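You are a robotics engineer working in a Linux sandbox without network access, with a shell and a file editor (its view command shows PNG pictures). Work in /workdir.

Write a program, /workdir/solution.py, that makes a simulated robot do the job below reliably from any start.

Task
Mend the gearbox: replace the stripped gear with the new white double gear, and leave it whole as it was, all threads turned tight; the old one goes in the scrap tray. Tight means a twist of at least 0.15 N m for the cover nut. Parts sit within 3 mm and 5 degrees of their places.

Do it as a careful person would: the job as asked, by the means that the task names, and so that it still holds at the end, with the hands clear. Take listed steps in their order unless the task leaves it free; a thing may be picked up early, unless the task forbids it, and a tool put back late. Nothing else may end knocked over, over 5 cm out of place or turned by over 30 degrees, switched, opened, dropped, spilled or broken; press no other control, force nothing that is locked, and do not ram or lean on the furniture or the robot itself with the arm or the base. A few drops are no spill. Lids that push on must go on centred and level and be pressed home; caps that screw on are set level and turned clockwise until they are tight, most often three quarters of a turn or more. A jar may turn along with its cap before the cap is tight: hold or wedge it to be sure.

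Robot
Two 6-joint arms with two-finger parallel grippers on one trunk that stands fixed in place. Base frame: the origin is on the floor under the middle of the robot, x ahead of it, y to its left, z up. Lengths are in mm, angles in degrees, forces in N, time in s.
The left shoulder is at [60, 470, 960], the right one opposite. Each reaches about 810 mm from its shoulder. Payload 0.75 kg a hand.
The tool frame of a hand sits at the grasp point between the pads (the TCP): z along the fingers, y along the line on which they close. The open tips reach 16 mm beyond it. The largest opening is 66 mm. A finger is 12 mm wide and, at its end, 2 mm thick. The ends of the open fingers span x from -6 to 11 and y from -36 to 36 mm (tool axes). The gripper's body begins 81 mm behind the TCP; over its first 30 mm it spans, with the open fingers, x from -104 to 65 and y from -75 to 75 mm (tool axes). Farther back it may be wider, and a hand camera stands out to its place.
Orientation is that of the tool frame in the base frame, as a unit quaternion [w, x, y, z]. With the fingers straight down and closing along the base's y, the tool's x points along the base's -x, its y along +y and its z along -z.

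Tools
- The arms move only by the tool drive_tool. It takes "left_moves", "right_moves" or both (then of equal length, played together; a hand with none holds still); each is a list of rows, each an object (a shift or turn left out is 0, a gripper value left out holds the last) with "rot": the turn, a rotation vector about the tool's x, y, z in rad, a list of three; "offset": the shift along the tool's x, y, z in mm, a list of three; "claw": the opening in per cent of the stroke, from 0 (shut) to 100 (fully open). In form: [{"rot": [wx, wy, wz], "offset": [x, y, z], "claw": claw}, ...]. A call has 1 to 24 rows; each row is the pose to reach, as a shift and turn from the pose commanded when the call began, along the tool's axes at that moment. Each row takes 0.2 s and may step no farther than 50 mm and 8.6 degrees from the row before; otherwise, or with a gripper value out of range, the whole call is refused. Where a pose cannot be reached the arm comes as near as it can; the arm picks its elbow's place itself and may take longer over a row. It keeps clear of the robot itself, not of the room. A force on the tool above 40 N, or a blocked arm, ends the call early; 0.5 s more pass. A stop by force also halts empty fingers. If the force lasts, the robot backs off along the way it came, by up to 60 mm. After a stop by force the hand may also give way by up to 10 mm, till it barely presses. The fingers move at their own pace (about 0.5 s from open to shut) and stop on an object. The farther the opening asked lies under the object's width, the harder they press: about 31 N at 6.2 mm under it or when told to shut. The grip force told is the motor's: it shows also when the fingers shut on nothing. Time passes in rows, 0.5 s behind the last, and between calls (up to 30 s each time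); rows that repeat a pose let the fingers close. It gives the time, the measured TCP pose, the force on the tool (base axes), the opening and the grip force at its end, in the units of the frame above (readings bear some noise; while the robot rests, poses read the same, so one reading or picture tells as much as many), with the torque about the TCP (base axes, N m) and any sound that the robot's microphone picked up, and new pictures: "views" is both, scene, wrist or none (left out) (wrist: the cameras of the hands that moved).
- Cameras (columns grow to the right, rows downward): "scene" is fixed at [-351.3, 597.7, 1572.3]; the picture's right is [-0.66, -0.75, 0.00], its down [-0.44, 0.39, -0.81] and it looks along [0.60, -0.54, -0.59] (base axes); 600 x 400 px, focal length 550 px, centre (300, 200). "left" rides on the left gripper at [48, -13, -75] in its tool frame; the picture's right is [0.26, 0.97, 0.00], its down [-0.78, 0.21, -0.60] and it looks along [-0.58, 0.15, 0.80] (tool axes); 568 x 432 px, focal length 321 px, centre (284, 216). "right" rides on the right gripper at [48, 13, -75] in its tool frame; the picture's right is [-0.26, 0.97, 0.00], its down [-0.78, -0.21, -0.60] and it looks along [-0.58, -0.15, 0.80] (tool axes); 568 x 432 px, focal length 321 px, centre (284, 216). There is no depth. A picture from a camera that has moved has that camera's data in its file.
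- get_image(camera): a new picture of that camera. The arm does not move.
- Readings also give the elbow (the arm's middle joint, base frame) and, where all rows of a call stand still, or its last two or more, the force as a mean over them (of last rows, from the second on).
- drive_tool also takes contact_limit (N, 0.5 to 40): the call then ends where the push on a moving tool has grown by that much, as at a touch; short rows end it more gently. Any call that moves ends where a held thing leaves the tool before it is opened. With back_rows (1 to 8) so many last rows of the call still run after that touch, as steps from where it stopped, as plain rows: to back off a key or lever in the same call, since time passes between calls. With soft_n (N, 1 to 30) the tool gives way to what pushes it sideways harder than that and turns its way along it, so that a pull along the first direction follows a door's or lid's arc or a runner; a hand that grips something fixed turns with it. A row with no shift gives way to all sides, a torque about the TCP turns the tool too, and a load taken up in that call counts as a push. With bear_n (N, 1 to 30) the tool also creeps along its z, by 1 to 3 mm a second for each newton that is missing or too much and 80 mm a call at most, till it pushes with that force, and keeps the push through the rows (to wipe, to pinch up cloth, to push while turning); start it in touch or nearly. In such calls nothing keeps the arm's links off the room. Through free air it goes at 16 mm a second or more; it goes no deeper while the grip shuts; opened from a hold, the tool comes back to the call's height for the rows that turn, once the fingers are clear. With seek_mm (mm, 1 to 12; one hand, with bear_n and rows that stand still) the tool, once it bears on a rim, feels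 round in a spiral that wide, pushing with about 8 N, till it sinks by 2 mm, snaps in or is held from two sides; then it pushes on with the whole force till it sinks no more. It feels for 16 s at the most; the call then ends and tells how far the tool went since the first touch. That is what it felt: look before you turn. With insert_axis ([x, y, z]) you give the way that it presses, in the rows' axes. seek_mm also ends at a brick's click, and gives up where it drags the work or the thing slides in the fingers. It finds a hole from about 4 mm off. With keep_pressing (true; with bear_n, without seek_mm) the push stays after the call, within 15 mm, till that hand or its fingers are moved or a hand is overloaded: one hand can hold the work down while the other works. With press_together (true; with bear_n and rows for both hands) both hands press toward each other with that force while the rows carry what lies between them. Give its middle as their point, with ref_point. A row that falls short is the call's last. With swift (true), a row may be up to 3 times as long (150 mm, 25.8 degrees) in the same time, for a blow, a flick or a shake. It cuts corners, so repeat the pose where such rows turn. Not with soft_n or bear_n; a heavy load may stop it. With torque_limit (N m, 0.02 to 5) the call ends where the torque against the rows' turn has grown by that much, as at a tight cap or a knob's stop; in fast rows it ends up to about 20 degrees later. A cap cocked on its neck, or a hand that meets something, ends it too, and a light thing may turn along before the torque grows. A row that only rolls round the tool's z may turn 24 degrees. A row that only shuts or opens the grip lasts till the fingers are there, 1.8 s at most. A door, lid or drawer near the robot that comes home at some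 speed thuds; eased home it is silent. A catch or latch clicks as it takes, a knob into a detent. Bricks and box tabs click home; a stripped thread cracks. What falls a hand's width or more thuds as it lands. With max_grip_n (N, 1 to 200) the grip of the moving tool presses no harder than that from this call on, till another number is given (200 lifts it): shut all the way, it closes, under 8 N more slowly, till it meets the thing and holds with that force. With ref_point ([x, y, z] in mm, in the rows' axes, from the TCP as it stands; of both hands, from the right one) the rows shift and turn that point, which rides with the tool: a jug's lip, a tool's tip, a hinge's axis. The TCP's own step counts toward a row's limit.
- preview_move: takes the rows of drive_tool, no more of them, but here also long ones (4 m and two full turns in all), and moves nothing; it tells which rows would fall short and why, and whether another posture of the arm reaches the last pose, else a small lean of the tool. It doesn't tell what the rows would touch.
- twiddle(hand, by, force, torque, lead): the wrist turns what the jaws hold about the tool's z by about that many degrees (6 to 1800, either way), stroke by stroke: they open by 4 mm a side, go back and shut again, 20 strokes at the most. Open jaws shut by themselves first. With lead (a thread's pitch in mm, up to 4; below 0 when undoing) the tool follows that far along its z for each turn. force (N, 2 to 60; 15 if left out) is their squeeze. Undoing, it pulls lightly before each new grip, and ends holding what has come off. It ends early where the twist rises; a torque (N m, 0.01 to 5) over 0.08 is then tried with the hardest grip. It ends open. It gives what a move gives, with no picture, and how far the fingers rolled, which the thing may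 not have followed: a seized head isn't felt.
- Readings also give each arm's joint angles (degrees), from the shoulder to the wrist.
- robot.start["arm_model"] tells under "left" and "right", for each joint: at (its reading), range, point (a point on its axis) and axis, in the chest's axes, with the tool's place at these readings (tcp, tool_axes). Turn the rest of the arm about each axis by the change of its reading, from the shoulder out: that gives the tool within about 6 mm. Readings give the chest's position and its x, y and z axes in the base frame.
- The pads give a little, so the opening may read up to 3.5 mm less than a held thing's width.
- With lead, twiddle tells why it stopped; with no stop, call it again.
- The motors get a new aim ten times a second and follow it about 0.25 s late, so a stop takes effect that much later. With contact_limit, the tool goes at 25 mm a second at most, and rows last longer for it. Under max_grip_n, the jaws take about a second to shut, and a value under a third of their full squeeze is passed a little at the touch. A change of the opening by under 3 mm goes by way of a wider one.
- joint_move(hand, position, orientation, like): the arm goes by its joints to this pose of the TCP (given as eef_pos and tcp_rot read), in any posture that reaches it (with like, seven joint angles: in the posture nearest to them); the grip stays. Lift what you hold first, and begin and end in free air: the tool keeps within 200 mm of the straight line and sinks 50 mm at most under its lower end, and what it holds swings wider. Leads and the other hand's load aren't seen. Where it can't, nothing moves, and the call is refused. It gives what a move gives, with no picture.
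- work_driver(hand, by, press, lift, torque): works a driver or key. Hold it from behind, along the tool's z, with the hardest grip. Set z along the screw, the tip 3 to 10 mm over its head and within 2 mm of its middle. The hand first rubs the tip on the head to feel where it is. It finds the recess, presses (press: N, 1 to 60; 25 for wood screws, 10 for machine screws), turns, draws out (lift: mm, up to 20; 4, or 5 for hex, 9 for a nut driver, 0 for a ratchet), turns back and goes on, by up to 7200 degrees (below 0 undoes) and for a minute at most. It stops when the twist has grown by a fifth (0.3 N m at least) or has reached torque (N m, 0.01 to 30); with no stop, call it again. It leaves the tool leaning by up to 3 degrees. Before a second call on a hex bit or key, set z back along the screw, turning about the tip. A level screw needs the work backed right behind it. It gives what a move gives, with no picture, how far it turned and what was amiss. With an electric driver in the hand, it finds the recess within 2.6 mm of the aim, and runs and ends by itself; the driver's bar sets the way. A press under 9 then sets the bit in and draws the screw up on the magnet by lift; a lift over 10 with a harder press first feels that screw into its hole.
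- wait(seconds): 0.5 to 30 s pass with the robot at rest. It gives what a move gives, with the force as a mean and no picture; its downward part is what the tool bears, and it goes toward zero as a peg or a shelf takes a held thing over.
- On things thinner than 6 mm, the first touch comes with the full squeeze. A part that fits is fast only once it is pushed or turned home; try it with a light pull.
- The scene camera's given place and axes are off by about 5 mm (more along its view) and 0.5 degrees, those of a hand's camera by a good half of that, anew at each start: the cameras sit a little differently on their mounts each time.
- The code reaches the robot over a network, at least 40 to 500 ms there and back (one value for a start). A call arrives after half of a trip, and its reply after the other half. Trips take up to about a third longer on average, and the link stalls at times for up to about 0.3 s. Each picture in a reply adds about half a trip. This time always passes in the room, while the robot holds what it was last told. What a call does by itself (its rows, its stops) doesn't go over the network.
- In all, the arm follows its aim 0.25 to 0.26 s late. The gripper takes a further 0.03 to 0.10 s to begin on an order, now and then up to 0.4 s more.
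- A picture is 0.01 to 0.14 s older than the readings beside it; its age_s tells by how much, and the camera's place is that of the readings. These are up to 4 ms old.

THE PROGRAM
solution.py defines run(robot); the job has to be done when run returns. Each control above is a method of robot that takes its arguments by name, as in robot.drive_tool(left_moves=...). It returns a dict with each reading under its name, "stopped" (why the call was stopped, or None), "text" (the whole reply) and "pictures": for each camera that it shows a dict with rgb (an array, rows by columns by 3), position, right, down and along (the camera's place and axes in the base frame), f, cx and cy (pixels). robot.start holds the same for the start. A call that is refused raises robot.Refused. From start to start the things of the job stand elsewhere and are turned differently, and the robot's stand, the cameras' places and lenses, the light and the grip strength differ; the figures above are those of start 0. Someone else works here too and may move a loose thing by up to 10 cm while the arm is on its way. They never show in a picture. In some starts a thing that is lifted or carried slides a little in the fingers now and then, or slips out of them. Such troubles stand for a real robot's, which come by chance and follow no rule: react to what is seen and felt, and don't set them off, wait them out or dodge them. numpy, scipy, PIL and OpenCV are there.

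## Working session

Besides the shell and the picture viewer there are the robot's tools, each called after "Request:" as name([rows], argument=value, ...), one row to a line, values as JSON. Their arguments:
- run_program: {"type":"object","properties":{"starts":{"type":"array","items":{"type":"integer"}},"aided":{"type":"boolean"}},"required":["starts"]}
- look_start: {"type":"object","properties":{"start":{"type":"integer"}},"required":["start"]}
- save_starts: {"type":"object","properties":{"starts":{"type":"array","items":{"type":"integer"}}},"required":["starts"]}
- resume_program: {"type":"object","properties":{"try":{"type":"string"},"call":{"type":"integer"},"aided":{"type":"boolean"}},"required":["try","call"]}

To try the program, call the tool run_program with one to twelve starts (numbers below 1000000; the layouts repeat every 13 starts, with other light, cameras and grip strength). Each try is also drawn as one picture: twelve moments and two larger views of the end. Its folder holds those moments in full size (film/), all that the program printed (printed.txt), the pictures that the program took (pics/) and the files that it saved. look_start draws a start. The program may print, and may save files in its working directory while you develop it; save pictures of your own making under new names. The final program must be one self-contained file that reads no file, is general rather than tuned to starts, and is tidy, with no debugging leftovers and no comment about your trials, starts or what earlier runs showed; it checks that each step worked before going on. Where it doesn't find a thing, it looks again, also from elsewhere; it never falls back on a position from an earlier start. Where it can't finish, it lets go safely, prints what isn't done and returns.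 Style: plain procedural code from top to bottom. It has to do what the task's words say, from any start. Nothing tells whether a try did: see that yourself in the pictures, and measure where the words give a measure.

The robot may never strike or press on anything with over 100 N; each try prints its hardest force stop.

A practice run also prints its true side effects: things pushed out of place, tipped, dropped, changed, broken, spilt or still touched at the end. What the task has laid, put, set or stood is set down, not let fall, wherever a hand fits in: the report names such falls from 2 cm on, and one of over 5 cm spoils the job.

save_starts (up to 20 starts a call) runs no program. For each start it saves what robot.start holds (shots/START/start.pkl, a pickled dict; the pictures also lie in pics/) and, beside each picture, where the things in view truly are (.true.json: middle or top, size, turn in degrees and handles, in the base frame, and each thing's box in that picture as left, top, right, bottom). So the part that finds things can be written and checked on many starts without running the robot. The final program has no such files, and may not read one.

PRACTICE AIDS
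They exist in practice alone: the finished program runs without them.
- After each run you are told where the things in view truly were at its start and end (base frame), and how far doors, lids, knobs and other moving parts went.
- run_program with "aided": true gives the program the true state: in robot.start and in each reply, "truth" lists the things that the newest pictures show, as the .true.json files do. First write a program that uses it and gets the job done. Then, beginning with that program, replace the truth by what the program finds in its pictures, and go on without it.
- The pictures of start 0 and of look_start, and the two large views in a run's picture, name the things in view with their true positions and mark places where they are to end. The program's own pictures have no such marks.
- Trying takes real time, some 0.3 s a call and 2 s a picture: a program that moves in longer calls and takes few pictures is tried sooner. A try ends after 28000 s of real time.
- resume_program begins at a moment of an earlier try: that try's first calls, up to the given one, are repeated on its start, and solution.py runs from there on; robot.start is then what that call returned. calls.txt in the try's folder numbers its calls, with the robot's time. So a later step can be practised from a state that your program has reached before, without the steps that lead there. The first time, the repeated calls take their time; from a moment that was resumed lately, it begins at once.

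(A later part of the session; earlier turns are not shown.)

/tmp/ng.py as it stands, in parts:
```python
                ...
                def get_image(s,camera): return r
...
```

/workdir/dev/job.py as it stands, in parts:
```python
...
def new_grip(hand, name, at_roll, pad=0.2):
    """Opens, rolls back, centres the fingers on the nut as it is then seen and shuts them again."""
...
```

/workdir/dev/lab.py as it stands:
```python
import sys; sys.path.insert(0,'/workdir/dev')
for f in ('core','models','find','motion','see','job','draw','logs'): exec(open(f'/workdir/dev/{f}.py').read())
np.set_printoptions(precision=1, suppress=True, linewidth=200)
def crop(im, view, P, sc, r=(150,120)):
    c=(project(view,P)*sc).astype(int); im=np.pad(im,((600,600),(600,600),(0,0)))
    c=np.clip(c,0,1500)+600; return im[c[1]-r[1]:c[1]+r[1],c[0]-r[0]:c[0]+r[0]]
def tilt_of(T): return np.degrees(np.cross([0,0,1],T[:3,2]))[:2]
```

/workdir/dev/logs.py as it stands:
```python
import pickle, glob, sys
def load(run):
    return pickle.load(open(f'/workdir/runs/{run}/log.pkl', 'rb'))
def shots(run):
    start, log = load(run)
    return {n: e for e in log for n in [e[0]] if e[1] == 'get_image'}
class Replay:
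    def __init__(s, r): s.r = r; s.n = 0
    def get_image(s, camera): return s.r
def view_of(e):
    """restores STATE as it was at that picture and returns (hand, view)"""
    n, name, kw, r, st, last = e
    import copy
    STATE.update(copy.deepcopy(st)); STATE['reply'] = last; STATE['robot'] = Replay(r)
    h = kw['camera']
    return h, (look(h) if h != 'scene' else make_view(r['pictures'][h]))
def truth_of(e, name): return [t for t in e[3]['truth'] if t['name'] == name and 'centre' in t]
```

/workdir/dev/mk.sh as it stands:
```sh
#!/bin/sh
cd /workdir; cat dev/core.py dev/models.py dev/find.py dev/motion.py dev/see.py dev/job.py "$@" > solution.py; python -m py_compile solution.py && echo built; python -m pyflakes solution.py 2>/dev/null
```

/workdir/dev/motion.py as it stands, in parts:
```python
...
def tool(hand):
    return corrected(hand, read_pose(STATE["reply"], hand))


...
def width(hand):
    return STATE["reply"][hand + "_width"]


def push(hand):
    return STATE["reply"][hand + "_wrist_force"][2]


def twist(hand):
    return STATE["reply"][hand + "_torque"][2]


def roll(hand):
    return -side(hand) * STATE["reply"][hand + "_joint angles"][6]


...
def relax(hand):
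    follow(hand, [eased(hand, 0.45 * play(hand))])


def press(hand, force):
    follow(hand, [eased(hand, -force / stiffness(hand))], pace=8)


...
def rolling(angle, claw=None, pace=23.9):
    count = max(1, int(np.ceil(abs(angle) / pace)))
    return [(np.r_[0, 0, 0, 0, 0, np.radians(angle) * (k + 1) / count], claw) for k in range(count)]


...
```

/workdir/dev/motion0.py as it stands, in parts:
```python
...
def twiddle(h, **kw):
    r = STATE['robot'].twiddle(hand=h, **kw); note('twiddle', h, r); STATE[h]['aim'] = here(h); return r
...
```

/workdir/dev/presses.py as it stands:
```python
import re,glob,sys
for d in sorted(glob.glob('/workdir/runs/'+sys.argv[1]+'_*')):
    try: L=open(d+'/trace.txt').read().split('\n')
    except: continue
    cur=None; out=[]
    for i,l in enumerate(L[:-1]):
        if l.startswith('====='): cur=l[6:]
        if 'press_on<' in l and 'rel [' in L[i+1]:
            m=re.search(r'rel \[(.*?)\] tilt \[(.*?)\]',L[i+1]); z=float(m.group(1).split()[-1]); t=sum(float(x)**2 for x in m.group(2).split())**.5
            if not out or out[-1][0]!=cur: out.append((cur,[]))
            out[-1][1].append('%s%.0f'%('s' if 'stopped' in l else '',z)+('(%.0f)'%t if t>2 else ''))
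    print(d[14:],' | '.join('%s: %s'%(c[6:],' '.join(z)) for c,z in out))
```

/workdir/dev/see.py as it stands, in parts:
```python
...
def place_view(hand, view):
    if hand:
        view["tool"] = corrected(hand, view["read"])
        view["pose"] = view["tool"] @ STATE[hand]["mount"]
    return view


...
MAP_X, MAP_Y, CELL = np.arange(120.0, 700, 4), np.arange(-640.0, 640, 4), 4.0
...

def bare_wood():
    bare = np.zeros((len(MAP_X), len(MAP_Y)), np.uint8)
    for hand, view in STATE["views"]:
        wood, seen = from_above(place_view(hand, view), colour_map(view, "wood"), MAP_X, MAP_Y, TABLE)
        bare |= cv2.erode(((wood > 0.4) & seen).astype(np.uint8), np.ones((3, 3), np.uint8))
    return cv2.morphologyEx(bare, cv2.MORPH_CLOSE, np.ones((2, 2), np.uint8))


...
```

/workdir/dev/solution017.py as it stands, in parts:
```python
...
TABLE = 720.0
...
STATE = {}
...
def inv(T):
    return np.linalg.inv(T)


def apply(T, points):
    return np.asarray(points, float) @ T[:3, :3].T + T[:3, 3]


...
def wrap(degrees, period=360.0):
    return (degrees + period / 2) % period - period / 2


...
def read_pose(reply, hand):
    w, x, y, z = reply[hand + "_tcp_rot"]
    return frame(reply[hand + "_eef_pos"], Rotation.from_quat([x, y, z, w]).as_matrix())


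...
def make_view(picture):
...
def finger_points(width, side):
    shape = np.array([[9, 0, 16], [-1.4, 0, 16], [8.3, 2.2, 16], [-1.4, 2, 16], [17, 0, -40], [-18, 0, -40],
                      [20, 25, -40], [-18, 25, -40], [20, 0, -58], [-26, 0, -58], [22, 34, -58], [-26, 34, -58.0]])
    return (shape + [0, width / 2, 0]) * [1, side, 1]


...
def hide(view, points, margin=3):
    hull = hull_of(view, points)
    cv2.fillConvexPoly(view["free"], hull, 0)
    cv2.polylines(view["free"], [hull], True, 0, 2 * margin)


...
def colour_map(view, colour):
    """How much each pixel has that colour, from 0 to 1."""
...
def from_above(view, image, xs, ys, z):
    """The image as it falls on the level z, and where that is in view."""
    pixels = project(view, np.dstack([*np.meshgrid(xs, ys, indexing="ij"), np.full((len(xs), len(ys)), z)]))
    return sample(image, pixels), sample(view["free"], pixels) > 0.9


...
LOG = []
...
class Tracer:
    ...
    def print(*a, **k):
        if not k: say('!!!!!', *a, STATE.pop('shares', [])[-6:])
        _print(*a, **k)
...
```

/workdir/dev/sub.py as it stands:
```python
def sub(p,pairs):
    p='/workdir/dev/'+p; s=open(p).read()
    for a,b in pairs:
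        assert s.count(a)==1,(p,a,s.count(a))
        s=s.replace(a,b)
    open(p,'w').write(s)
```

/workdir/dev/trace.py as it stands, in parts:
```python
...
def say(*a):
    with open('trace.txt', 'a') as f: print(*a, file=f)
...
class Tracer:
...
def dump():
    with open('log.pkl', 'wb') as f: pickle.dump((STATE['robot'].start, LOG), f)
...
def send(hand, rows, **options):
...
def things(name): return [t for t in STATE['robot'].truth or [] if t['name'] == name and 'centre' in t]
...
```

```bash
cd /workdir; cat runs/01[3-8]_*/printed.txt | grep -o 'the [a-z ]* slipped' | sort | uniq -c; grep -c slipped runs/01[6-8]_*/printed.txt | grep -v ':0'; grep -n '!!!!!\|-----' runs/018_start4[56]/trace.txt runs/018_start5[03]/trace.txt | cut -c1-200; python dev/presses.py 018 | cut -c1-200; python dev/tight.py 018 | cut -c1-200
```

```text
      3 the blue gear slipped
      5 the cover slipped
      1 the stripped gear slipped
      1 the white gear slipped
runs/016_start31/printed.txt:1
runs/017_start35/printed.txt:1
runs/017_start39/printed.txt:1
runs/017_start42/printed.txt:1
runs/018_start49/printed.txt:1
runs/018_start50/printed.txt:1
runs/018_start53/printed.txt:2
runs/018_start45/trace.txt:357:!!!!! Once more: the right nut is not where it was []
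runs/018_start46/trace.txt:277:!!!!! Once more: the white gear did not go on []
runs/018_start50/trace.txt:198:!!!!! Once more: the cover slipped out of the hand []
runs/018_start50/trace.txt:199:----- recover cover [ 376.7 -115.   720. ]
runs/018_start50/trace.txt:343:!!!!! Once more: the cover is not where it was []
runs/018_start53/trace.txt:160:!!!!! Once more: the cover slipped out of the hand []
runs/018_start53/trace.txt:161:----- recover cover [338.7 368.5 720. ]
runs/018_start53/trace.txt:182:!!!!! Once more: the blue gear slipped out of the hand []
runs/018_start53/trace.txt:183:----- recover blue gear [339.8  -8.3 720. ]
runs/018_start53/trace.txt:348:!!!!! Once more: the right nut is not where it was []
018_start45 white gear: 30(4) 18 0 | blue gear: 30 s15(2) 7 1 | cover: 0 | right nut: 8 s6 | left nut: 6
018_start46 white gear: 41 42 13 1 | blue gear: 29 s11 1 | cover: 17 s-0 | right nut: 6 | left nut: 6
018_start47 white gear: 12 1 | blue gear: 30(3) s20(5) 11(2) 0 | cover: 16 s0 | right nut: 5 | left nut: 6
018_start48 white gear: 29 -0 | blue gear: 11 1 | cover: 10(5) 7(4) -0 | right nut: 6 | left nut: 6
018_start49 white gear: 42(4) s12 12 1 | blue gear: 29(4) s15(3) 1 | cover: 0 | right nut: 8 6
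018_start50 white gear: 13 0 | blue gear: 29 10 5 0 | cover: 16 s-0 | right nut: 5 | left nut: 7
018_start51 
018_start52 white gear: 21(2) 11 -0 | blue gear: 25(3) 1 | cover: 16 s1 | right nut: 7 | left nut: 5
018_start53 white gear: 42 s12 1 | blue gear: 11 1 | cover: -1 | right nut: 7 | left nut: 7 5
018_start54 white gear: 12 0 | blue gear: 11 0 | cover: 16 s1 | right nut: 6 | left nut: 8
018_start55 white gear: 12 1 | blue gear: 11 0 | cover: 16 s-0 | right nut: 6 | left nut: 6
018_start56 white gear: 42(3) s12 0 | blue gear: 10 0 | cover: 8(5) -1 | right nut: 6 | left nut: 6
start45 r stroke stop 92 tq -0.13 | start 77 stop +3 tq -0.16, pressed -0.08 Fz 8, end +19 tq 0.27 Fz 12 grip 33 w 20.5| nut turned 9 box -0
start45 l stroke stop 41 tq -0.20 | start 40 stop +2 tq -0.21, pressed -0.14 Fz 7, end +17 tq 0.40 Fz 7 grip 33 w 20.5| nut turned 13 box -0
start46 r stroke stop 46 tq -0.09 | start 46 stop +14 tq -0.20, pressed -0.13 Fz 14, end +29 tq 0.35 Fz 18 grip 33 w 20.4| nut turned 14 box -0
start46 r stroke stop 37 tq -0.11 | start 36 stop +6 tq -0.09, pressed -0.03 Fz 8, end +22 tq 0.36 Fz 15 grip 33 w 20.6| nut turned 17 box -0
start47 r stroke stop 49 tq -0.14 | start 48 stop +5 tq -0.16, pressed -0.08 Fz 4, end +21 tq 0.37 Fz 11 grip 28 w 20.7| nut turned 14 box -0
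start47 l stroke stop 22 tq -0.18 | start 21 stop +2 tq -0.20, pressed -0.12 Fz 12, end +18 tq 0.31 Fz 7 grip 28 w 20.7| nut turned 11 box -0
start48 l stroke stop 38 tq -0.26 | start 37 stop +3 tq -0.18, pressed -0.08 Fz 11, end +19 tq 0.28 Fz 13 grip 34 w 20.8| nut turned 6 box -0
start48 l stroke stop 41 tq -0.18 | start 40 stop +5 tq -0.16, pressed -0.05 Fz 18, end +21 tq 0.21 Fz 14 grip 33 w 20.8| nut turned 7 box -0
start48 l stroke stop 45 tq -0.16 | start 62 stop +18 tq -0.13, pressed 0.00 Fz 11, end +34 tq 0.27 Fz 10 grip 33 w 20.8| nut turned 4 box -0
start50 r stroke stop 44 tq -0.19 | start 43 stop +2 tq -0.22, pressed -0.17 Fz 10, end +18 tq 0.32 Fz 13 grip 33 w 20.8| nut turned 7 box -0
start50 r stroke stop 14 tq -0.19 | start 13 stop +2 tq -0.22, pressed -0.17 Fz 11, end +18 tq 0.39 Fz 8 grip 33 w 20.6| nut turned 13 box -0
start52 r stroke stop 48 tq -0.19 | start 46 stop +2 tq -0.15, pressed -0.06 Fz 14, end +18 tq 0.28 Fz 14 grip 33 w 20.8| nut turned 9 box -1
start52 l stroke stop 14 tq -0.12 | start 13 stop +7 tq -0.14, pressed -0.09 Fz 8, end +23 tq 0.37 Fz 7 grip 33 w 20.6| nut turned 17 box -0
start53 r stroke stop 58 tq -0.14 | start 58 stop +4 tq -0.15, pressed -0.08 Fz 19, end +20 tq 0.23 Fz 19 grip 30 w 20.9| nut turned 9 box 1
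start53 r stroke stop 62 tq -0.15 | start 77 stop +2 tq -0.23, pressed -0.19 Fz 9, end +18 tq 0.14 Fz 12 grip 30 w 20.5| nut turned 2 box -0
start53 r stroke stop 79 tq -0.23 | start 82 stop +2 tq -0.24, pressed -0.18 Fz 8, end +17 tq 0.31 Fz 7 grip 30 w 20.5| nut turned -0 box -0
start53 l stroke stop 68 tq -0.14 | start 67 stop +5 tq -0.19, pressed -0.03 Fz 4, end +21 tq 0.38 Fz 8 grip 30 w 20.9| nut turned 18 box -0
start54 r stroke stop 38 tq -0.14 | start 38 stop +5 tq -0.19, pressed -0.05 Fz 13, end +21 tq 0.38 Fz 10 grip 31 w 20.5| nut turned 16 box -0
start54 l stroke stop 14 tq -0.14 | start 13 stop +6 tq -0.21, pressed -0.07 Fz 8, end +21 tq 0.37 Fz 10 grip 31 w 20.5| nut turned 18 box -0
start55 r stroke stop 94 tq -0.14 | start 79 stop +17 tq -0.20, pressed -0.09 Fz 14, end +32 tq 0.37 Fz 13 grip 33 w 20.5| nut turned 14 box 1
start55 l stroke stop 88 tq -0.12 | start 80 stop +8 tq -0.11, pressed -0.04 Fz 9, end +24 tq 0.30 Fz 8 grip 33 w 20.4| nut turned 14 box -0
start56 l stroke stop 39 tq -0.18 | start 38 stop +4 tq -0.17, pressed 0.00 Fz 18, end +21 tq 0.20 Fz 20 grip 23 w 21.1| nut turned 4 box -1
start56 l stroke stop 42 tq -0.17 | start 60 stop +14 tq -0.17, pressed -0.16 Fz 9, end +30 tq 0.19 Fz 11 grip 23 w 21.1| nut turned 3 box 1
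start56 l stroke stop 74 tq -0.17 | start 80 stop +1 tq -0.15, pressed -0.04 Fz 10, end +18 tq 0.17 Fz 12 grip 23 w 20.8| nut turned 1 box -0
start56 l stroke stop 32 tq -0.15 | start 32 stop +6 tq -0.15, pressed -0.07 Fz 12, end +22 tq 0.26 Fz 11 grip 23 w 20.8| nut turned 12 box -0
```

```bash
cd /workdir; ls dev; cat dev/ex11.py | head -60 | cut -c1-220; grep -n 'pull_tight\|tighten<' runs/018_start56/trace.txt | sed -e 's/  */ /g' | cut -c1-150 | sed -n '12,34p'
```

```text
an1.py
an2.py
an3.py
an4.py
an5.py
an6.py
an7.py
ba.py
core.py
crop.py
crp.py
draw.py
drift.py
ds.py
ev.py
ex1.py
ex10.py
ex11.py
ex2.py
ex3.py
ex4.py
ex5.py
ex6.py
ex7.py
ex8.py
ex9.py
find.py
job.py
job016.py
kin.py
lab.py
lib0.py
logs.py
mk.sh
mock.py
models.py
mont.py
motion.py
motion0.py
old013
presses.py
see.py
see016.py
solution017.py
sub.py
tight.py
tight2.py
tr.sh
trace.py
v1.py

_full = run
def probe(hand, tag, angle, count):
    for k in range(count):
        why = send(hand, rolling(angle) + [(np.r_[0, 0, 0, 0, 0, np.radians(angle)], None)] * 2); r = STATE['reply']
        STATE['robot'].get_image(camera=hand)
        P = tool(hand); nut = sorted(things('cover nut'), key=lambda t: np.hypot(*(np.array(t['centre'][:2]) - P[:2, 3])))[0]; box = things('gearbox frame')
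        say('PROBE', tag, k, 'roll %.1f cmd %.1f' % (roll(hand), wrap(facing(P) - facing(STATE[hand]['aim']))), 'tq', r[hand + '_torque'][2], 'Fz', r[hand + '_wrist_force'][2], 'nut', nut['yaw'], nut['centre'][2], 'box',
def loosen(hand, name):
    new_grip(hand, name, 60); press(hand, 10); send(hand, rolling(-70, pace=6)); relax(hand); probe(hand, 'loose', 0.01, 1)
def run(robot):
    if min(np.linalg.norm(np.array(robot.start['left_eef_pos']) - k) for k in [[365.1, 205.1, 1009.5], [313.3, 165.3, 1076.3]]) > 0.5:
        return _full(robot)
    robot = Tracer(robot)
    STATE.update(robot=robot, reply=robot.start, where={}, views=[], blocked=[],
                 slack=dict.fromkeys(NUTS, 0.0), fitted={*NUTS, "cover", "blue gear", "stripped gear"})
    try:
        set_up_arms(robot.start); survey()
        name = NUTS[0]
        hand = go_to_nut(name); new_grip(hand, name, 0, 3.2); probe(hand, 'Aundo', -3, 9); loosen(hand, name); leave_nut(hand)
        tighten(name)
        hand = go_to_nut(name); new_grip(hand, name, 0, 3.2); probe(hand, 'Dundo', -3, 12); leave_nut(hand)
        name = NUTS[1]
        hand = go_to_nut(name); loosen(hand, name); new_grip(hand, name, 0, 3.2); send(hand, rolling(25, pace=6)); probe(hand, 'Edo', 3, 20)
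        loosen(hand, name); new_grip(hand, name, 0, 3.2)
        for by in (-8, 150):
            r = STATE['reply'] = robot.twiddle(hand=hand, by=by, torque=0.15, lead=1.0 if by > 0 else -1.0); STATE[hand]['aim'] = read_pose(r, hand)
            say('TWIDDLE', [l for l in r['text'].split('\n') if not l.startswith(('time_s', 'left_', 'right_', 'chest'))]); probe(hand, 'Tw', 0.01, 1)
        leave_nut(hand)
    finally: dump()
373:342 t=473 l pull_tight<tighten [284.7 110.1 827. ] off [ 3. -5.4 16.2] F [-1.2, 1.1, 19.9] 0.2 w 21.1 23.1 roll 59.0 
374:343 t=474 l new_grip<pull_tight [286.8 108.7 826.8] off [ 5.1 -6.8 16. ] F [1.0, -1.5, 16.2] 0.06 w 32.6 0.0 roll 59.6 
384:352 t=484 l press<pull_tight [283.7 110.6 829.7] off [ 2.2 -3.3 10.5] F [-0.6, 0.0, 9.9] 0.06 w 21.1 22.9 roll 60.1 
385:353 t=486 l pull_tight<tighten [283. 110.8 828.6] off [0. 0. 0.] F [0.1, 1.6, 2.2] -0.17 w 20.5 22.6 roll 74.3 stopped in row 7 (left hand): the t
386:354 t=487 l press<pull_tight [283. 110.8 828.6] off [ 1.8 -2.9 10.6] F [-1.1, 3.9, 9.2] -0.16 w 20.5 22.7 roll 73.7 
387:355 t=489 l pull_tight<tighten [281.9 110.8 827.6] off [ 0.7 -2.9 9.6] F [-3.1, 4.1, 11.3] 0.19 w 21.1 23.4 roll 90.3 
388:356 t=490 l new_grip<pull_tight [279.9 109.6 826.7] off [-1.3 -4.1 8.7] F [-3.0, 0.4, 7.3] -0.08 w 32.6 0.1 roll 81.5 
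395:362 t=496 l press<pull_tight [281.4 111.4 831.8] off [ 1.7 -3.9 11.3] F [-1.7, 2.7, 8.6] 0.0 w 20.5 23.2 roll 80.5 
396:363 t=497 l pull_tight<tighten [281.5 111.5 831.6] off [0. 0. 0.] F [-0.1, 0.3, 0.4] -0.15 w 20.8 23.1 roll 81.8 stopped in row 3 (left hand): the
397:364 t=498 l press<pull_tight [281.5 111.5 831.6] off [ 1.9 -3.1 11.4] F [-2.2, 6.0, 10.2] -0.04 w 20.5 22.9 roll 81.5 
398:365 t=500 l pull_tight<tighten [280.7 111.6 829.9] off [ 1.1 -3. 9.7] F [-4.0, 4.0, 11.5] 0.17 w 20.8 22.9 roll 98.4 
442:407 t=544 l tighten<refit [330.8 260.3 834.5] off [-3.3 0.6 -2.2] F [2.0, -1.6, -0.2] 0.05 w 20.5 23.1 roll 164.6 
448:412 t=554 l tighten<refit [331.6 260.1 834.7] off [-4.1 -0.2 -2.1] F [1.9, -2.3, -0.5] 0.0 w 20.5 23.5 roll 164.4 
452:416 t=564 l tighten<refit [331.5 260.7 834.6] off [-4.2 0.4 -2.2] F [1.7, -1.9, 0.0] 0.04 w 20.5 23.0 roll 165.1 
458:421 t=576 l tighten<refit [332.9 260.8 835. ] off [-4.2 0.4 -1.9] F [-1.3, -0.8, -0.3] 0.0 w 20.5 22.3 roll 164.8 
462:425 t=585 l tighten<refit [333. 261. 835.4] off [-4.1 0.6 -1.5] F [0.1, -0.4, -0.6] 0.08 w 20.5 23.1 roll 164.6 
466:429 t=595 l tighten<refit [333.5 261. 835.6] off [-3.6 0.6 -1.3] F [1.3, -0.4, -1.1] 0.02 w 20.5 23.1 roll 165.2 
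470:433 t=606 l tighten<refit [333.5 261.3 835.6] off [0. 0. 0.] F [1.0, -1.1, 0.0] -0.15 w 20.5 23.2 roll 32.3 stopped in row 16 (left hand): the tor
471:434 t=607 l new_grip<pull_tight [333.2 260.7 835.5] off [-0.3 -0.6 -0.1] F [1.6, -1.5, -0.5] -0.04 w 33.3 0.0 roll 31.4 
477:439 t=610 l press<pull_tight [334.2 259.2 835.3] off [ 1.8 -1.3 8.8] F [-3.0, 4.1, 15.1] 0.01 w 20.5 23.0 roll 31.7 
478:440 t=612 l pull_tight<tighten [333.9 258.9 835.1] off [0. 0. 0.] F [-0.5, -0.9, 1.7] -0.15 w 20.5 22.3 roll 37.3 stopped in row 3 (left hand): th
479:441 t=613 l press<pull_tight [334. 258.9 835. ] off [ 2.8 -2.1 8.9] F [-3.4, 3.8, 11.8] -0.07 w 20.5 23.6 roll 37.2 
480:442 t=615 l pull_tight<tighten [333.7 258.6 834.1] off [ 2.5 -2.4 8. ] F [-2.8, 1.6, 10.6] 0.26 w 20.8 23.0 roll 53.2 
```

```bash
cd /workdir; cat > dev/resume.py <<'EOF'

def restore(robot, run_name, n):
    start, log = pickle.load(open('/workdir/runs/%s/log.pkl' % run_name, 'rb'))
    e = next(e for e in log if e[0] == n + 1)
    STATE.update(e[4]); STATE.update(robot=Tracer(robot), reply=robot.start, views=[])
    STATE['robot'].n = n
    for m in log:
        if m[0] <= n and m[1] == 'drive_tool': STATE['reply'] = m[3]
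    for m in log:
        if m[1] == 'get_image' and m[0] < 12:
            cam = m[2]['camera']; v = make_view(m[3]['pictures'][cam])
            if cam != 'scene': v['read'] = v['pose'] @ inv(STATE[cam]['told mount'])
            STATE['views'].append((None if cam == 'scene' else cam, v))
EOF
cat > dev/ex12.py <<'EOF'

def note(hand, tag):
    r = STATE['reply']; STATE['robot'].get_image(camera=hand)
    P = tool(hand); nut = sorted(things('cover nut'), key=lambda t: np.hypot(*(np.array(t['centre'][:2]) - P[:2, 3])))[0]; box = things('gearbox frame')[0]
    say('PROBE', tag, 'roll %.1f' % roll(hand), 'tq', twist(hand), 'Fz', push(hand), 'w', width(hand), 'z %.1f' % P[2, 3], 'nut', -wrap(nut['yaw'] - box['yaw']), 'box', box['yaw'], box['centre'])
def loosen(hand, name):
    new_grip(hand, name, 60, 3.2); press(hand, 6); send(hand, rolling(-70, pace=6)); relax(hand); note(hand, 'loose')
def run(robot):
    restore(robot, '018_start56', 433)
    hand, name = 'left', 'left nut'; STATE['slack'][name] = 0.0
    try:
        note(hand, 'stroke stop')
        for tag, force in (('none', None), ('p2', 2), ('p8', 8), ('p0', 0), ('p4', 4)):
            new_grip(hand, name, 0, 3.2)
            if force is not None: press(hand, force)
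            for k in range(5):
                send(hand, rolling(18, pace=3)); note(hand, tag)
            loosen(hand, name)
        for tq in (0.15, 0.25):
            new_grip(hand, name, 0, 3.2)
            r = STATE['reply'] = STATE['robot'].twiddle(hand=hand, by=150, torque=tq, lead=1.0); STATE[hand]['aim'] = read_pose(r, hand)
            say('TWIDDLE', tq, [l for l in r['text'].split('\n') if not l.startswith(('time_s', 'left_', 'right_', 'chest'))]); note(hand, 'tw')
    finally: dump()
EOF
dev/mk.sh dev/trace.py dev/resume.py dev/ex12.py; sed -n '431,436p' runs/018_start56/calls.txt | cut -c1-150
```

```text
built
431 598.8 s get_image
432 599.9 s drive_tool
433 605.7 s drive_tool
434 606.8 s drive_tool
435 606.9 s get_image
436 607.8 s drive_tool
```

Request:
resume_program(try="018_start56", call=433, aided=true)

```text
start 56: the program ran to its end; ended at 765 s after 150 calls; force stops 0; side effects: none; picture: runs/019_start56/film.png
truly, at the start (base frame, mm): gearbox frame middle [313.0, 184.0, 769.0], turned -108.0 degrees; pinion middle [327.0, 225.0, 772.0], turned -108.0 degrees; white double gear middle [291.0, -39.0, 737.0], turned 156.0 degrees; blue gear middle [303.0, 153.0, 789.0], turned -108.0 degrees; gearbox cover middle [313.0, 184.0, 806.0], turned -108.0 degrees; cover nut middle [337.0, 256.0, 817.0], turned -108.0 degrees; cover nut middle [290.0, 111.0, 817.0], turned -108.0 degrees; stripped gear middle [316.0, 189.0, 783.0], turned -108.0 degrees; scrap tray top [342.0, 367.0, 724.0], turned -80.0 degrees; insulated screwdriver middle [444.0, 17.0, 726.0], turned 180.0 degrees; short link middle [489.0, 9.0, 728.0], turned -110.0 degrees; printed wheel middle [472.0, 498.0, 760.0], turned to 0.0 degrees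 (shut 0.0, open 360.0); scrap tray middle [342.0, 367.0, 734.0], turned -80.0 degrees; long link middle [497.0, 180.0, 728.0], turned -82.0 degrees; test probe middle [454.0, 390.0, 726.0], turned -90.0 degrees; circuit board middle [470.0, -140.0, 726.0], turned -85.0 degrees
truly, at the end (base frame, mm): gearbox frame middle [313.0, 191.0, 769.0], turned -109.0 degrees; pinion middle [327.0, 233.0, 772.0], turned -94.0 degrees; white double gear middle [315.0, 197.0, 783.0], turned -159.0 degrees; blue gear middle [302.0, 161.0, 789.0], turned -72.0 degrees; gearbox cover middle [313.0, 191.0, 806.0], turned -109.0 degrees; cover nut middle [338.0, 263.0, 817.0], turned -127.0 degrees; cover nut middle [288.0, 119.0, 817.0], turned -122.0 degrees; stripped gear middle [339.0, 367.0, 741.0], turned -76.0 degrees; scrap tray top [342.0, 366.0, 724.0], turned -80.0 degrees; scrap tray middle [342.0, 366.0, 734.0], turned -80.0 degrees; long link middle [497.0, 180.0, 728.0], turned -82.0 degrees; test probe middle [457.0, 411.0, 726.0], turned -77.0 degrees; red meter lead middle [542.0, 239.0, 726.0]; insulated screwdriver middle [444.0, 17.0, 726.0], turned 180.0 degrees; USB cable middle [563.0, 421.0, 735.0]; short link middle [489.0, 9.0, 728.0], turned -110.0 degrees
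truly, parts that move: printed wheel turns from 0 (shut) to 360 (open) degrees: 0 at the start, 0 to 0 on the way, 0 at the end; spray button slides from 0 (shut) to 6 (open) mm: -0 at the start, -0 to -0 on the way, -0 at the end; speed knob turns from 0 (shut) to 270 (open) degrees: 0 at the start, 0 to 0 on the way, 0 at the end; direction switch turns from -25 (shut) to 25 (open) degrees: -0 at the start, -0 to -0 on the way, -0 at the end; space bar slides from 0 (shut) to 2 (open) mm: -0 at the start, -0 to -0 on the way, -0 at the end; meter dial turns from 0 (shut) to 270 (open) degrees: 0 at the start, 0 to 0 on the way, 0 at the end
```

```bash
cd /workdir; grep 'PROBE\|TWIDDLE' runs/019_start56/trace.txt | cut -c1-260
```

```text
PROBE stroke stop roll 32.3 tq -0.15 Fz 0.0 w 20.5 z 835.6 nut 7.0 box -109.0 [313.0, 189.0, 769.0]
PROBE none roll 15.9 tq 0.28 Fz 0.2 w 20.5 z 831.0 nut 20.0 box -109.0 [313.0, 189.0, 769.0]
PROBE none roll 34.0 tq 0.22 Fz 0.6 w 21.1 z 831.1 nut 24.0 box -109.0 [313.0, 189.0, 769.0]
PROBE none roll 51.3 tq 0.32 Fz 0.0 w 20.8 z 831.5 nut 25.0 box -109.0 [313.0, 189.0, 769.0]
PROBE none roll 69.7 tq 0.26 Fz 0.1 w 21.1 z 831.5 nut 25.0 box -110.0 [314.0, 190.0, 769.0]
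PROBE none roll 88.0 tq 0.26 Fz -0.5 w 20.8 z 831.5 nut 25.0 box -110.0 [314.0, 189.0, 769.0]
PROBE loose roll -8.8 tq -0.06 Fz -0.2 w 20.5 z 831.3 nut -32.0 box -110.0 [314.0, 189.0, 769.0]
PROBE p2 roll 18.0 tq 0.01 Fz 5.6 w 20.8 z 831.3 nut -13.0 box -110.0 [314.0, 189.0, 769.0]
PROBE p2 roll 34.6 tq 0.22 Fz 4.1 w 20.8 z 831.3 nut 4.0 box -110.0 [314.0, 189.0, 769.0]
PROBE p2 roll 52.2 tq 0.37 Fz 4.8 w 20.8 z 830.9 nut 21.0 box -110.0 [314.0, 189.0, 769.0]
PROBE p2 roll 70.8 tq 0.13 Fz 4.9 w 20.8 z 830.8 nut 22.0 box -110.0 [314.0, 189.0, 769.0]
PROBE p2 roll 88.4 tq 0.24 Fz 5.7 w 20.8 z 830.3 nut 23.0 box -110.0 [314.0, 189.0, 769.0]
PROBE loose roll -7.4 tq -0.04 Fz -1.2 w 20.5 z 833.4 nut -31.0 box -110.0 [314.0, 190.0, 769.0]
PROBE p8 roll 16.9 tq 0.01 Fz 6.8 w 20.5 z 833.1 nut -13.0 box -110.0 [314.0, 190.0, 769.0]
PROBE p8 roll 34.0 tq 0.17 Fz 10.1 w 20.5 z 833.1 nut 4.0 box -110.0 [314.0, 190.0, 769.0]
PROBE p8 roll 51.5 tq 0.32 Fz 10.4 w 20.8 z 832.6 nut 18.0 box -110.0 [314.0, 190.0, 769.0]
PROBE p8 roll 70.0 tq 0.14 Fz 8.2 w 20.8 z 831.6 nut 18.0 box -110.0 [314.0, 190.0, 769.0]
PROBE p8 roll 87.4 tq 0.31 Fz 6.6 w 20.8 z 831.0 nut 22.0 box -110.0 [314.0, 190.0, 769.0]
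PROBE loose roll -7.1 tq -0.02 Fz 0.2 w 20.5 z 832.4 nut -30.0 box -109.0 [313.0, 191.0, 769.0]
PROBE p0 roll 17.1 tq 0.01 Fz 7.9 w 20.8 z 832.0 nut -12.0 box -109.0 [313.0, 191.0, 769.0]
PROBE p0 roll 34.7 tq 0.14 Fz 10.5 w 20.5 z 831.9 nut 6.0 box -109.0 [313.0, 191.0, 769.0]
PROBE p0 roll 51.7 tq 0.34 Fz 9.0 w 20.8 z 831.7 nut 18.0 box -109.0 [313.0, 191.0, 769.0]
PROBE p0 roll 70.2 tq 0.17 Fz 6.6 w 20.8 z 830.9 nut 19.0 box -109.0 [313.0, 191.0, 769.0]
PROBE p0 roll 87.8 tq 0.27 Fz 7.3 w 21.1 z 830.5 nut 22.0 box -109.0 [313.0, 191.0, 769.0]
PROBE loose roll -7.1 tq -0.02 Fz 1.9 w 20.5 z 831.0 nut -31.0 box -109.0 [313.0, 191.0, 769.0]
PROBE p4 roll 17.0 tq 0.05 Fz 13.4 w 20.8 z 830.2 nut -14.0 box -109.0 [313.0, 191.0, 769.0]
PROBE p4 roll 34.9 tq 0.09 Fz 13.4 w 20.8 z 830.0 nut 4.0 box -109.0 [313.0, 191.0, 769.0]
PROBE p4 roll 52.2 tq 0.24 Fz 8.5 w 21.1 z 829.8 nut 17.0 box -109.0 [313.0, 191.0, 769.0]
PROBE p4 roll 70.5 tq 0.16 Fz 7.5 w 20.5 z 828.7 nut 17.0 box -109.0 [313.0, 191.0, 769.0]
PROBE p4 roll 87.7 tq 0.29 Fz 7.9 w 21.1 z 827.9 nut 21.0 box -109.0 [313.0, 191.0, 769.0]
PROBE loose roll -6.8 tq -0.06 Fz 0.8 w 20.5 z 831.6 nut -32.0 box -109.0 [313.0, 191.0, 769.0]
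TWIDDLE 0.15 ['fingers rolled: 150.0', 'strokes: 2']
PROBE tw roll 148.6 tq 0.03 Fz -2.9 w 33.3 z 829.9 nut 16.0 box -109.0 [313.0, 191.0, 769.0]
TWIDDLE 0.25 ['fingers rolled: 150.0', 'strokes: 2']
PROBE tw roll 153.0 tq 0.05 Fz -1.1 w 33.3 z 831.7 nut 18.0 box -109.0 [313.0, 191.0, 769.0]
```

```bash
cd /workdir
cat > dev/moved.py <<'EOF'
exec(open('/workdir/dev/lab.py').read())
import glob
OWN=('gearbox frame','pinion','white double gear','blue gear','gearbox cover','cover nut','stripped gear')
for d in sorted(glob.glob('/workdir/runs/'+sys.argv[1]+'*')):
    run=d.split('/')[-1]; start,LOG=load(run); last={}
    for e in LOG:
        for t in e[3].get('truth') or []:
            if 'centre' in t and t['name'] not in OWN:
                c=np.array(t['centre'],float); key=t['name']
                if key in last and 2.5<np.linalg.norm(c-last[key][1])<150 and sum(x['name']==key and 'centre' in x for x in e[3]['truth'])==1: print(run,key,last[key][0],'->',e[0],last[key][1],c)
                last[key]=(e[0],c)
EOF
python dev/moved.py 018; python dev/moved.py 017
```

```text
018_start56 red meter lead 149 -> 150 [540. 235. 726.] [542. 239. 726.]
018_start56 test probe 149 -> 150 [454. 390. 726.] [457. 411. 726.]
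017_start39 scrap tray 309 -> 310 [473. 218. 734.] [484. 211. 734.]
017_start39 scrap tray 310 -> 311 [484. 211. 734.] [486. 209. 734.]
```

```bash
cd /workdir; grep -n '^ *14[5-9] \|^ *15[0-3] \|#14[5-9]\|#15[0-3]' runs/018_start56/trace.txt | sed -e 's/  */ /g' | cut -c1-200; ls runs/018_start56/pics | head -70 | tail -30 | tr '\n' ' '; cat dev/crp.py | head -20
```

```text
162:145 t=225 l set_claw<shut_on [300.9 152.5 805.4] off [-0.7 2.6 -6.1] F [1.4, -4.1, 2.5] -0.04 w 17.0 23.2 roll -2.8 
163:146 t=227 l lift<take_off [301.9 152.3 849.4] off [ -1.9 5.3 -14.8] F [-1.0, 1.6, -4.5] 0.03 w 17.0 22.9 roll -2.7 
164: #147 take_off gearbox d [-0.8 0.4 0.4] tilt [-0.1 -0.2] in tool [21.4 26.5 84.3] slack 0.0 ['bl 0.85', 'ge 0.84'] T(314 186 769 y-107 t0) 
165: #147 gearbox [310. 185.5 765.1] -109.6 ['ge 0.83'] T(314 186 769 y-107 t0) grip [ 2.3 0. 28.3] rel [ 0.8 1.8 44.3] tilt [ 0.7 -0.6] H(305 155 833 y-109 t0)
166:148 t=230 l travel<park [451.5 288.6 784.6] off [ 0.5 -0.5 4.9] F [0.9, 0.4, 2.3] 0.0 w 17.0 23.1 roll -3.2 
167:150 t=233 l touch_down<park [452.8 288.2 748. ] off [0. 0. 0.] F [-0.2, 0.1, -0.1] -0.02 w 17.0 23.1 roll -4.6 stopped in row 9 (left hand): the force on the tool changed by as much as was asked; 
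168:151 t=234 l relax<let_go [452.6 288.5 748.1] off [-2.3 1.3 -4.8] F [3.5, -0.5, -3.9] -0.01 w 17.0 23.3 roll -4.5 
169:152 t=235 l set_claw<let_go [452.6 288.6 748.2] off [-2.3 1.4 -4.7] F [1.1, -0.4, -2.9] -0.02 w 33.0 0.1 roll -4.5 
170:153 t=236 l lift<let_go [455. 287.7 789.9] off [ -4.9 2.8 -10.1] F [-0.7, -0.4, -2.6] -0.05 w 33.0 0.2 roll -3.9 
065_left.json 065_left.png 070_left.json 070_left.png 077_left.json 077_left.png 080_left.json 080_left.png 086_left.json 086_left.png 088_left.json 088_left.png 090_left.json 090_left.png 094_left.json 094_left.png 096_left.json 096_left.png 105_left.json 105_left.png 110_left.json 110_left.png 115_left.json 115_left.png 120_left.json 120_left.png 126_left.json 126_left.png 130_left.json 130_left.png import sys; sys.path.insert(0,'/workdir/dev')
from logs import shots
from PIL import Image, ImageDraw
# crp.py cols scale run:n:x0,y0,x1,y1 ...  -> /tmp/a.png
cols, sc = int(sys.argv[1]), float(sys.argv[2]); ims=[]; C={}
for a in sys.argv[3:]:
    p=a.split(':'); run=p[0]; S=C.setdefault(run,None) or shots(run); C[run]=S
    for n in p[1].split(','):
        e=S[int(n)]; im=Image.fromarray(e[3]['pictures'][e[2]['camera']]['rgb'])
        b=list(map(int,p[2].split(','))) if len(p)>2 else [0,0,im.width,im.height]
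        im=im.crop(b); im=im.point(lambda v:255*(v/255)**.8).resize((int(im.width*sc),int(im.height*sc)),Image.BICUBIC)
        ImageDraw.Draw(im).text((3,3),run[4:]+' '+n,fill=(255,255,0)); ims.append(im)
w=max(i.width for i in ims);h=max(i.height for i in ims)
M=Image.new('RGB',(w*cols,h*((len(ims)+cols-1)//cols)))
for k,i in enumerate(ims): M.paste(i,(k%cols*w,k//cols*h))
M.save('/tmp/a.png')
```

```bash
cd /workdir; python dev/crp.py 2 1.3 018_start56:149,154
```

```text
(no output)
```

View /tmp/a.png

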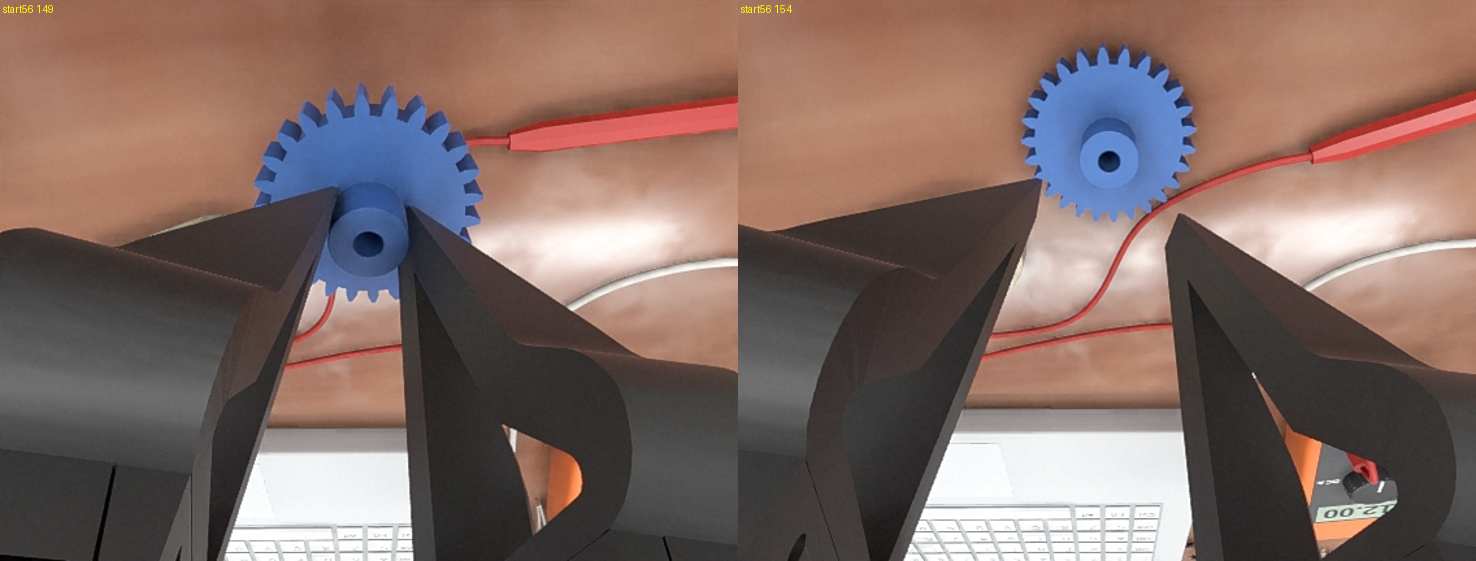

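```bash
cd /workdir; cat dev/lab.py | cut -c1-200; cat > dev/maps.py <<'EOF'
exec(open('/workdir/dev/lab.py').read())
from PIL import Image
def setup(run):
    start,LOG=load(run); e=next(e for e in LOG if 'home' in e[4]); STATE.clear(); STATE.update(e[4]); STATE['views']=[]
    for m in LOG:
        if m[1]=='get_image' and m[0]<12:
            cam=m[2]['camera']; v=make_view(m[3]['pictures'][cam])
            if cam!='scene':
                v['read']=v['pose']@inv(STATE[cam]['told mount']); place_view(cam,v)
                for f in (1,-1): hide(v,apply(v['tool'],finger_points(66,f)))
            STATE['views'].append((None if cam=='scene' else cam,v))
    return LOG
if __name__=='__main__':
    rows=[]
    for run in sys.argv[1:]:
        setup(run); xs,ys=np.arange(120,700,1.0),np.arange(-640,640,1.0); img=np.zeros((len(xs),len(ys),3)); 
        for hand,v in STATE['views'][::-1]:
            for c in range(3):
                val,seen=from_above(v,v['rgb'][...,c],xs,ys,TABLE); img[...,c][seen]=val[seen]
        b=np.kron(bare_wood(),np.ones((4,4)))[:len(xs),:len(ys)]>0
        img=255*(img/255)**.7; img[b]=img[b]*[.6,1,.6]+[0,30,0]
        rows.append(np.clip(img,0,255)[::-1,::-1].astype(np.uint8)[:480])
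    Image.fromarray(np.vstack(rows)).save('/tmp/a.png')
EOF
python dev/maps.py 018_start56 018_start45
```

```text
import sys; sys.path.insert(0,'/workdir/dev')
for f in ('core','models','find','motion','see','job','draw','logs'): exec(open(f'/workdir/dev/{f}.py').read())
np.set_printoptions(precision=1, suppress=True, linewidth=200)
def crop(im, view, P, sc, r=(150,120)):
    c=(project(view,P)*sc).astype(int); im=np.pad(im,((600,600),(600,600),(0,0)))
    c=np.clip(c,0,1500)+600; return im[c[1]-r[1]:c[1]+r[1],c[0]-r[0]:c[0]+r[0]]
def tilt_of(T): return np.degrees(np.cross([0,0,1],T[:3,2]))[:2]
```

View /tmp/a.png

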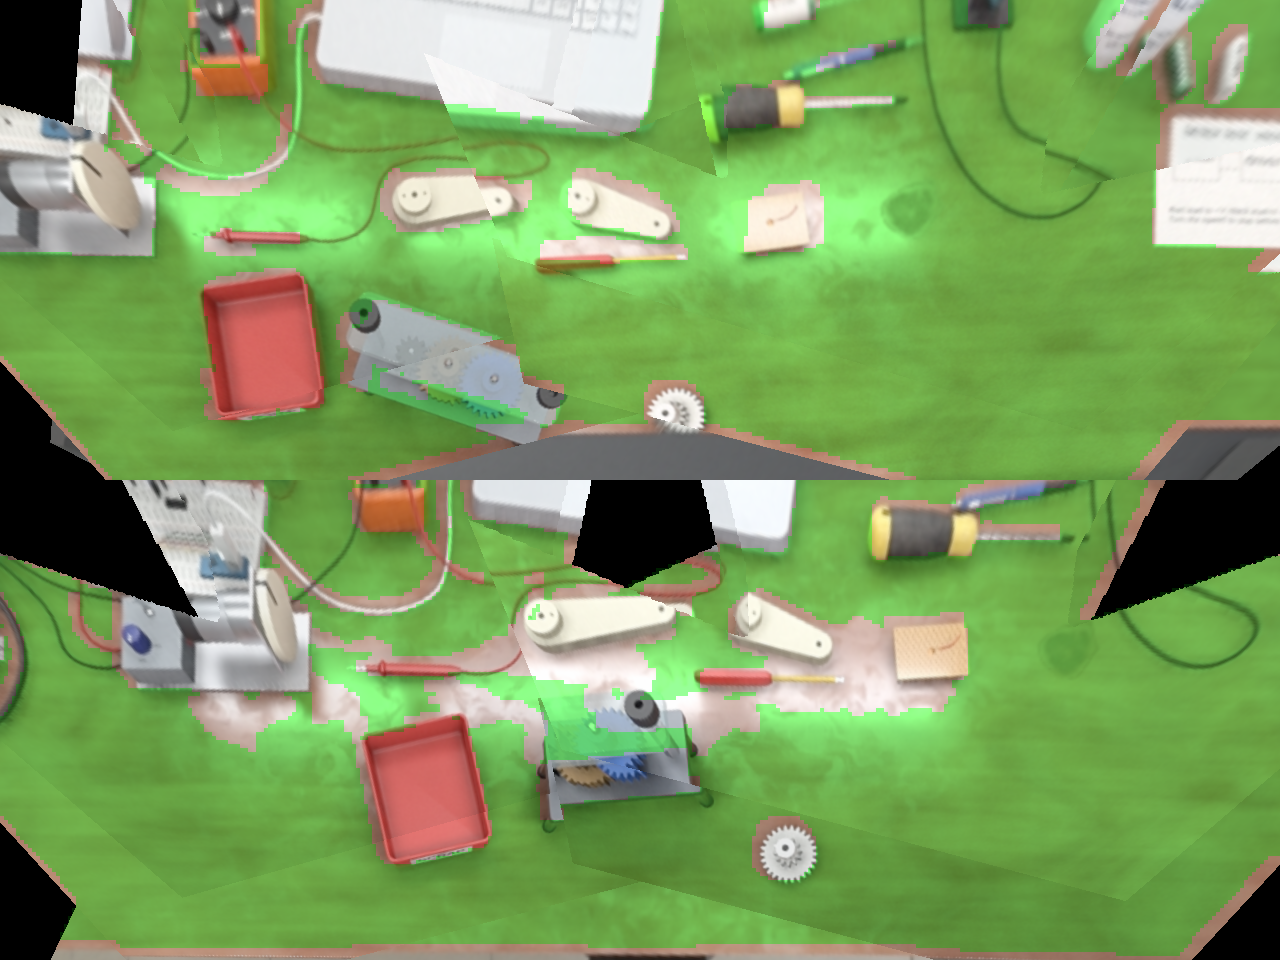

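```bash
cd /workdir/dev; cat > /tmp/e3.py <<'EOF'
import sys; sys.path.insert(0,'/workdir/dev')
from sub import sub
sub('see.py',[('''def bare_wood():
    bare = np.zeros((len(MAP_X), len(MAP_Y)), np.uint8)
    for hand, view in STATE["views"]:
        wood, seen = from_above(place_view(hand, view), colour_map(view, "wood"), MAP_X, MAP_Y, TABLE)
        bare |= cv2.erode(((wood > 0.4) & seen).astype(np.uint8), np.ones((3, 3), np.uint8))
    return cv2.morphologyEx(bare, cv2.MORPH_CLOSE, np.ones((2, 2), np.uint8))
''','''def leads(view):
    """Marks the thin dark or red lines that run over the wood."""
    patch = np.ones((7, 7), np.uint8)
    darker = cv2.morphologyEx(np.log(view["rgb"][..., 1] + 12), cv2.MORPH_BLACKHAT, patch)
    on_wood = cv2.morphologyEx(colour_map(view, "wood"), cv2.MORPH_CLOSE, patch)
    lines = (darker > 0.2) & (cv2.erode(on_wood, patch) > 0.4)
    return cv2.dilate(lines.astype(np.uint8), patch[:3, :3])


def bare_wood():
    bare, crossed = np.zeros((2, len(MAP_X), len(MAP_Y)), np.uint8)
    for hand, view in STATE["views"]:
        wood, seen = from_above(place_view(hand, view), colour_map(view, "wood"), MAP_X, MAP_Y, TABLE)
        bare |= cv2.erode(((wood > 0.4) & seen).astype(np.uint8), np.ones((3, 3), np.uint8))
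        crossed |= (from_above(view, leads(view), MAP_X, MAP_Y, TABLE)[0] > 0.3) & seen
    return cv2.morphologyEx(bare, cv2.MORPH_CLOSE, np.ones((2, 2), np.uint8)) & (1 - crossed)
''')])
EOF
python /tmp/e3.py; cd ..; python dev/maps.py 018_start56 018_start46
```

```text
(no output)
```

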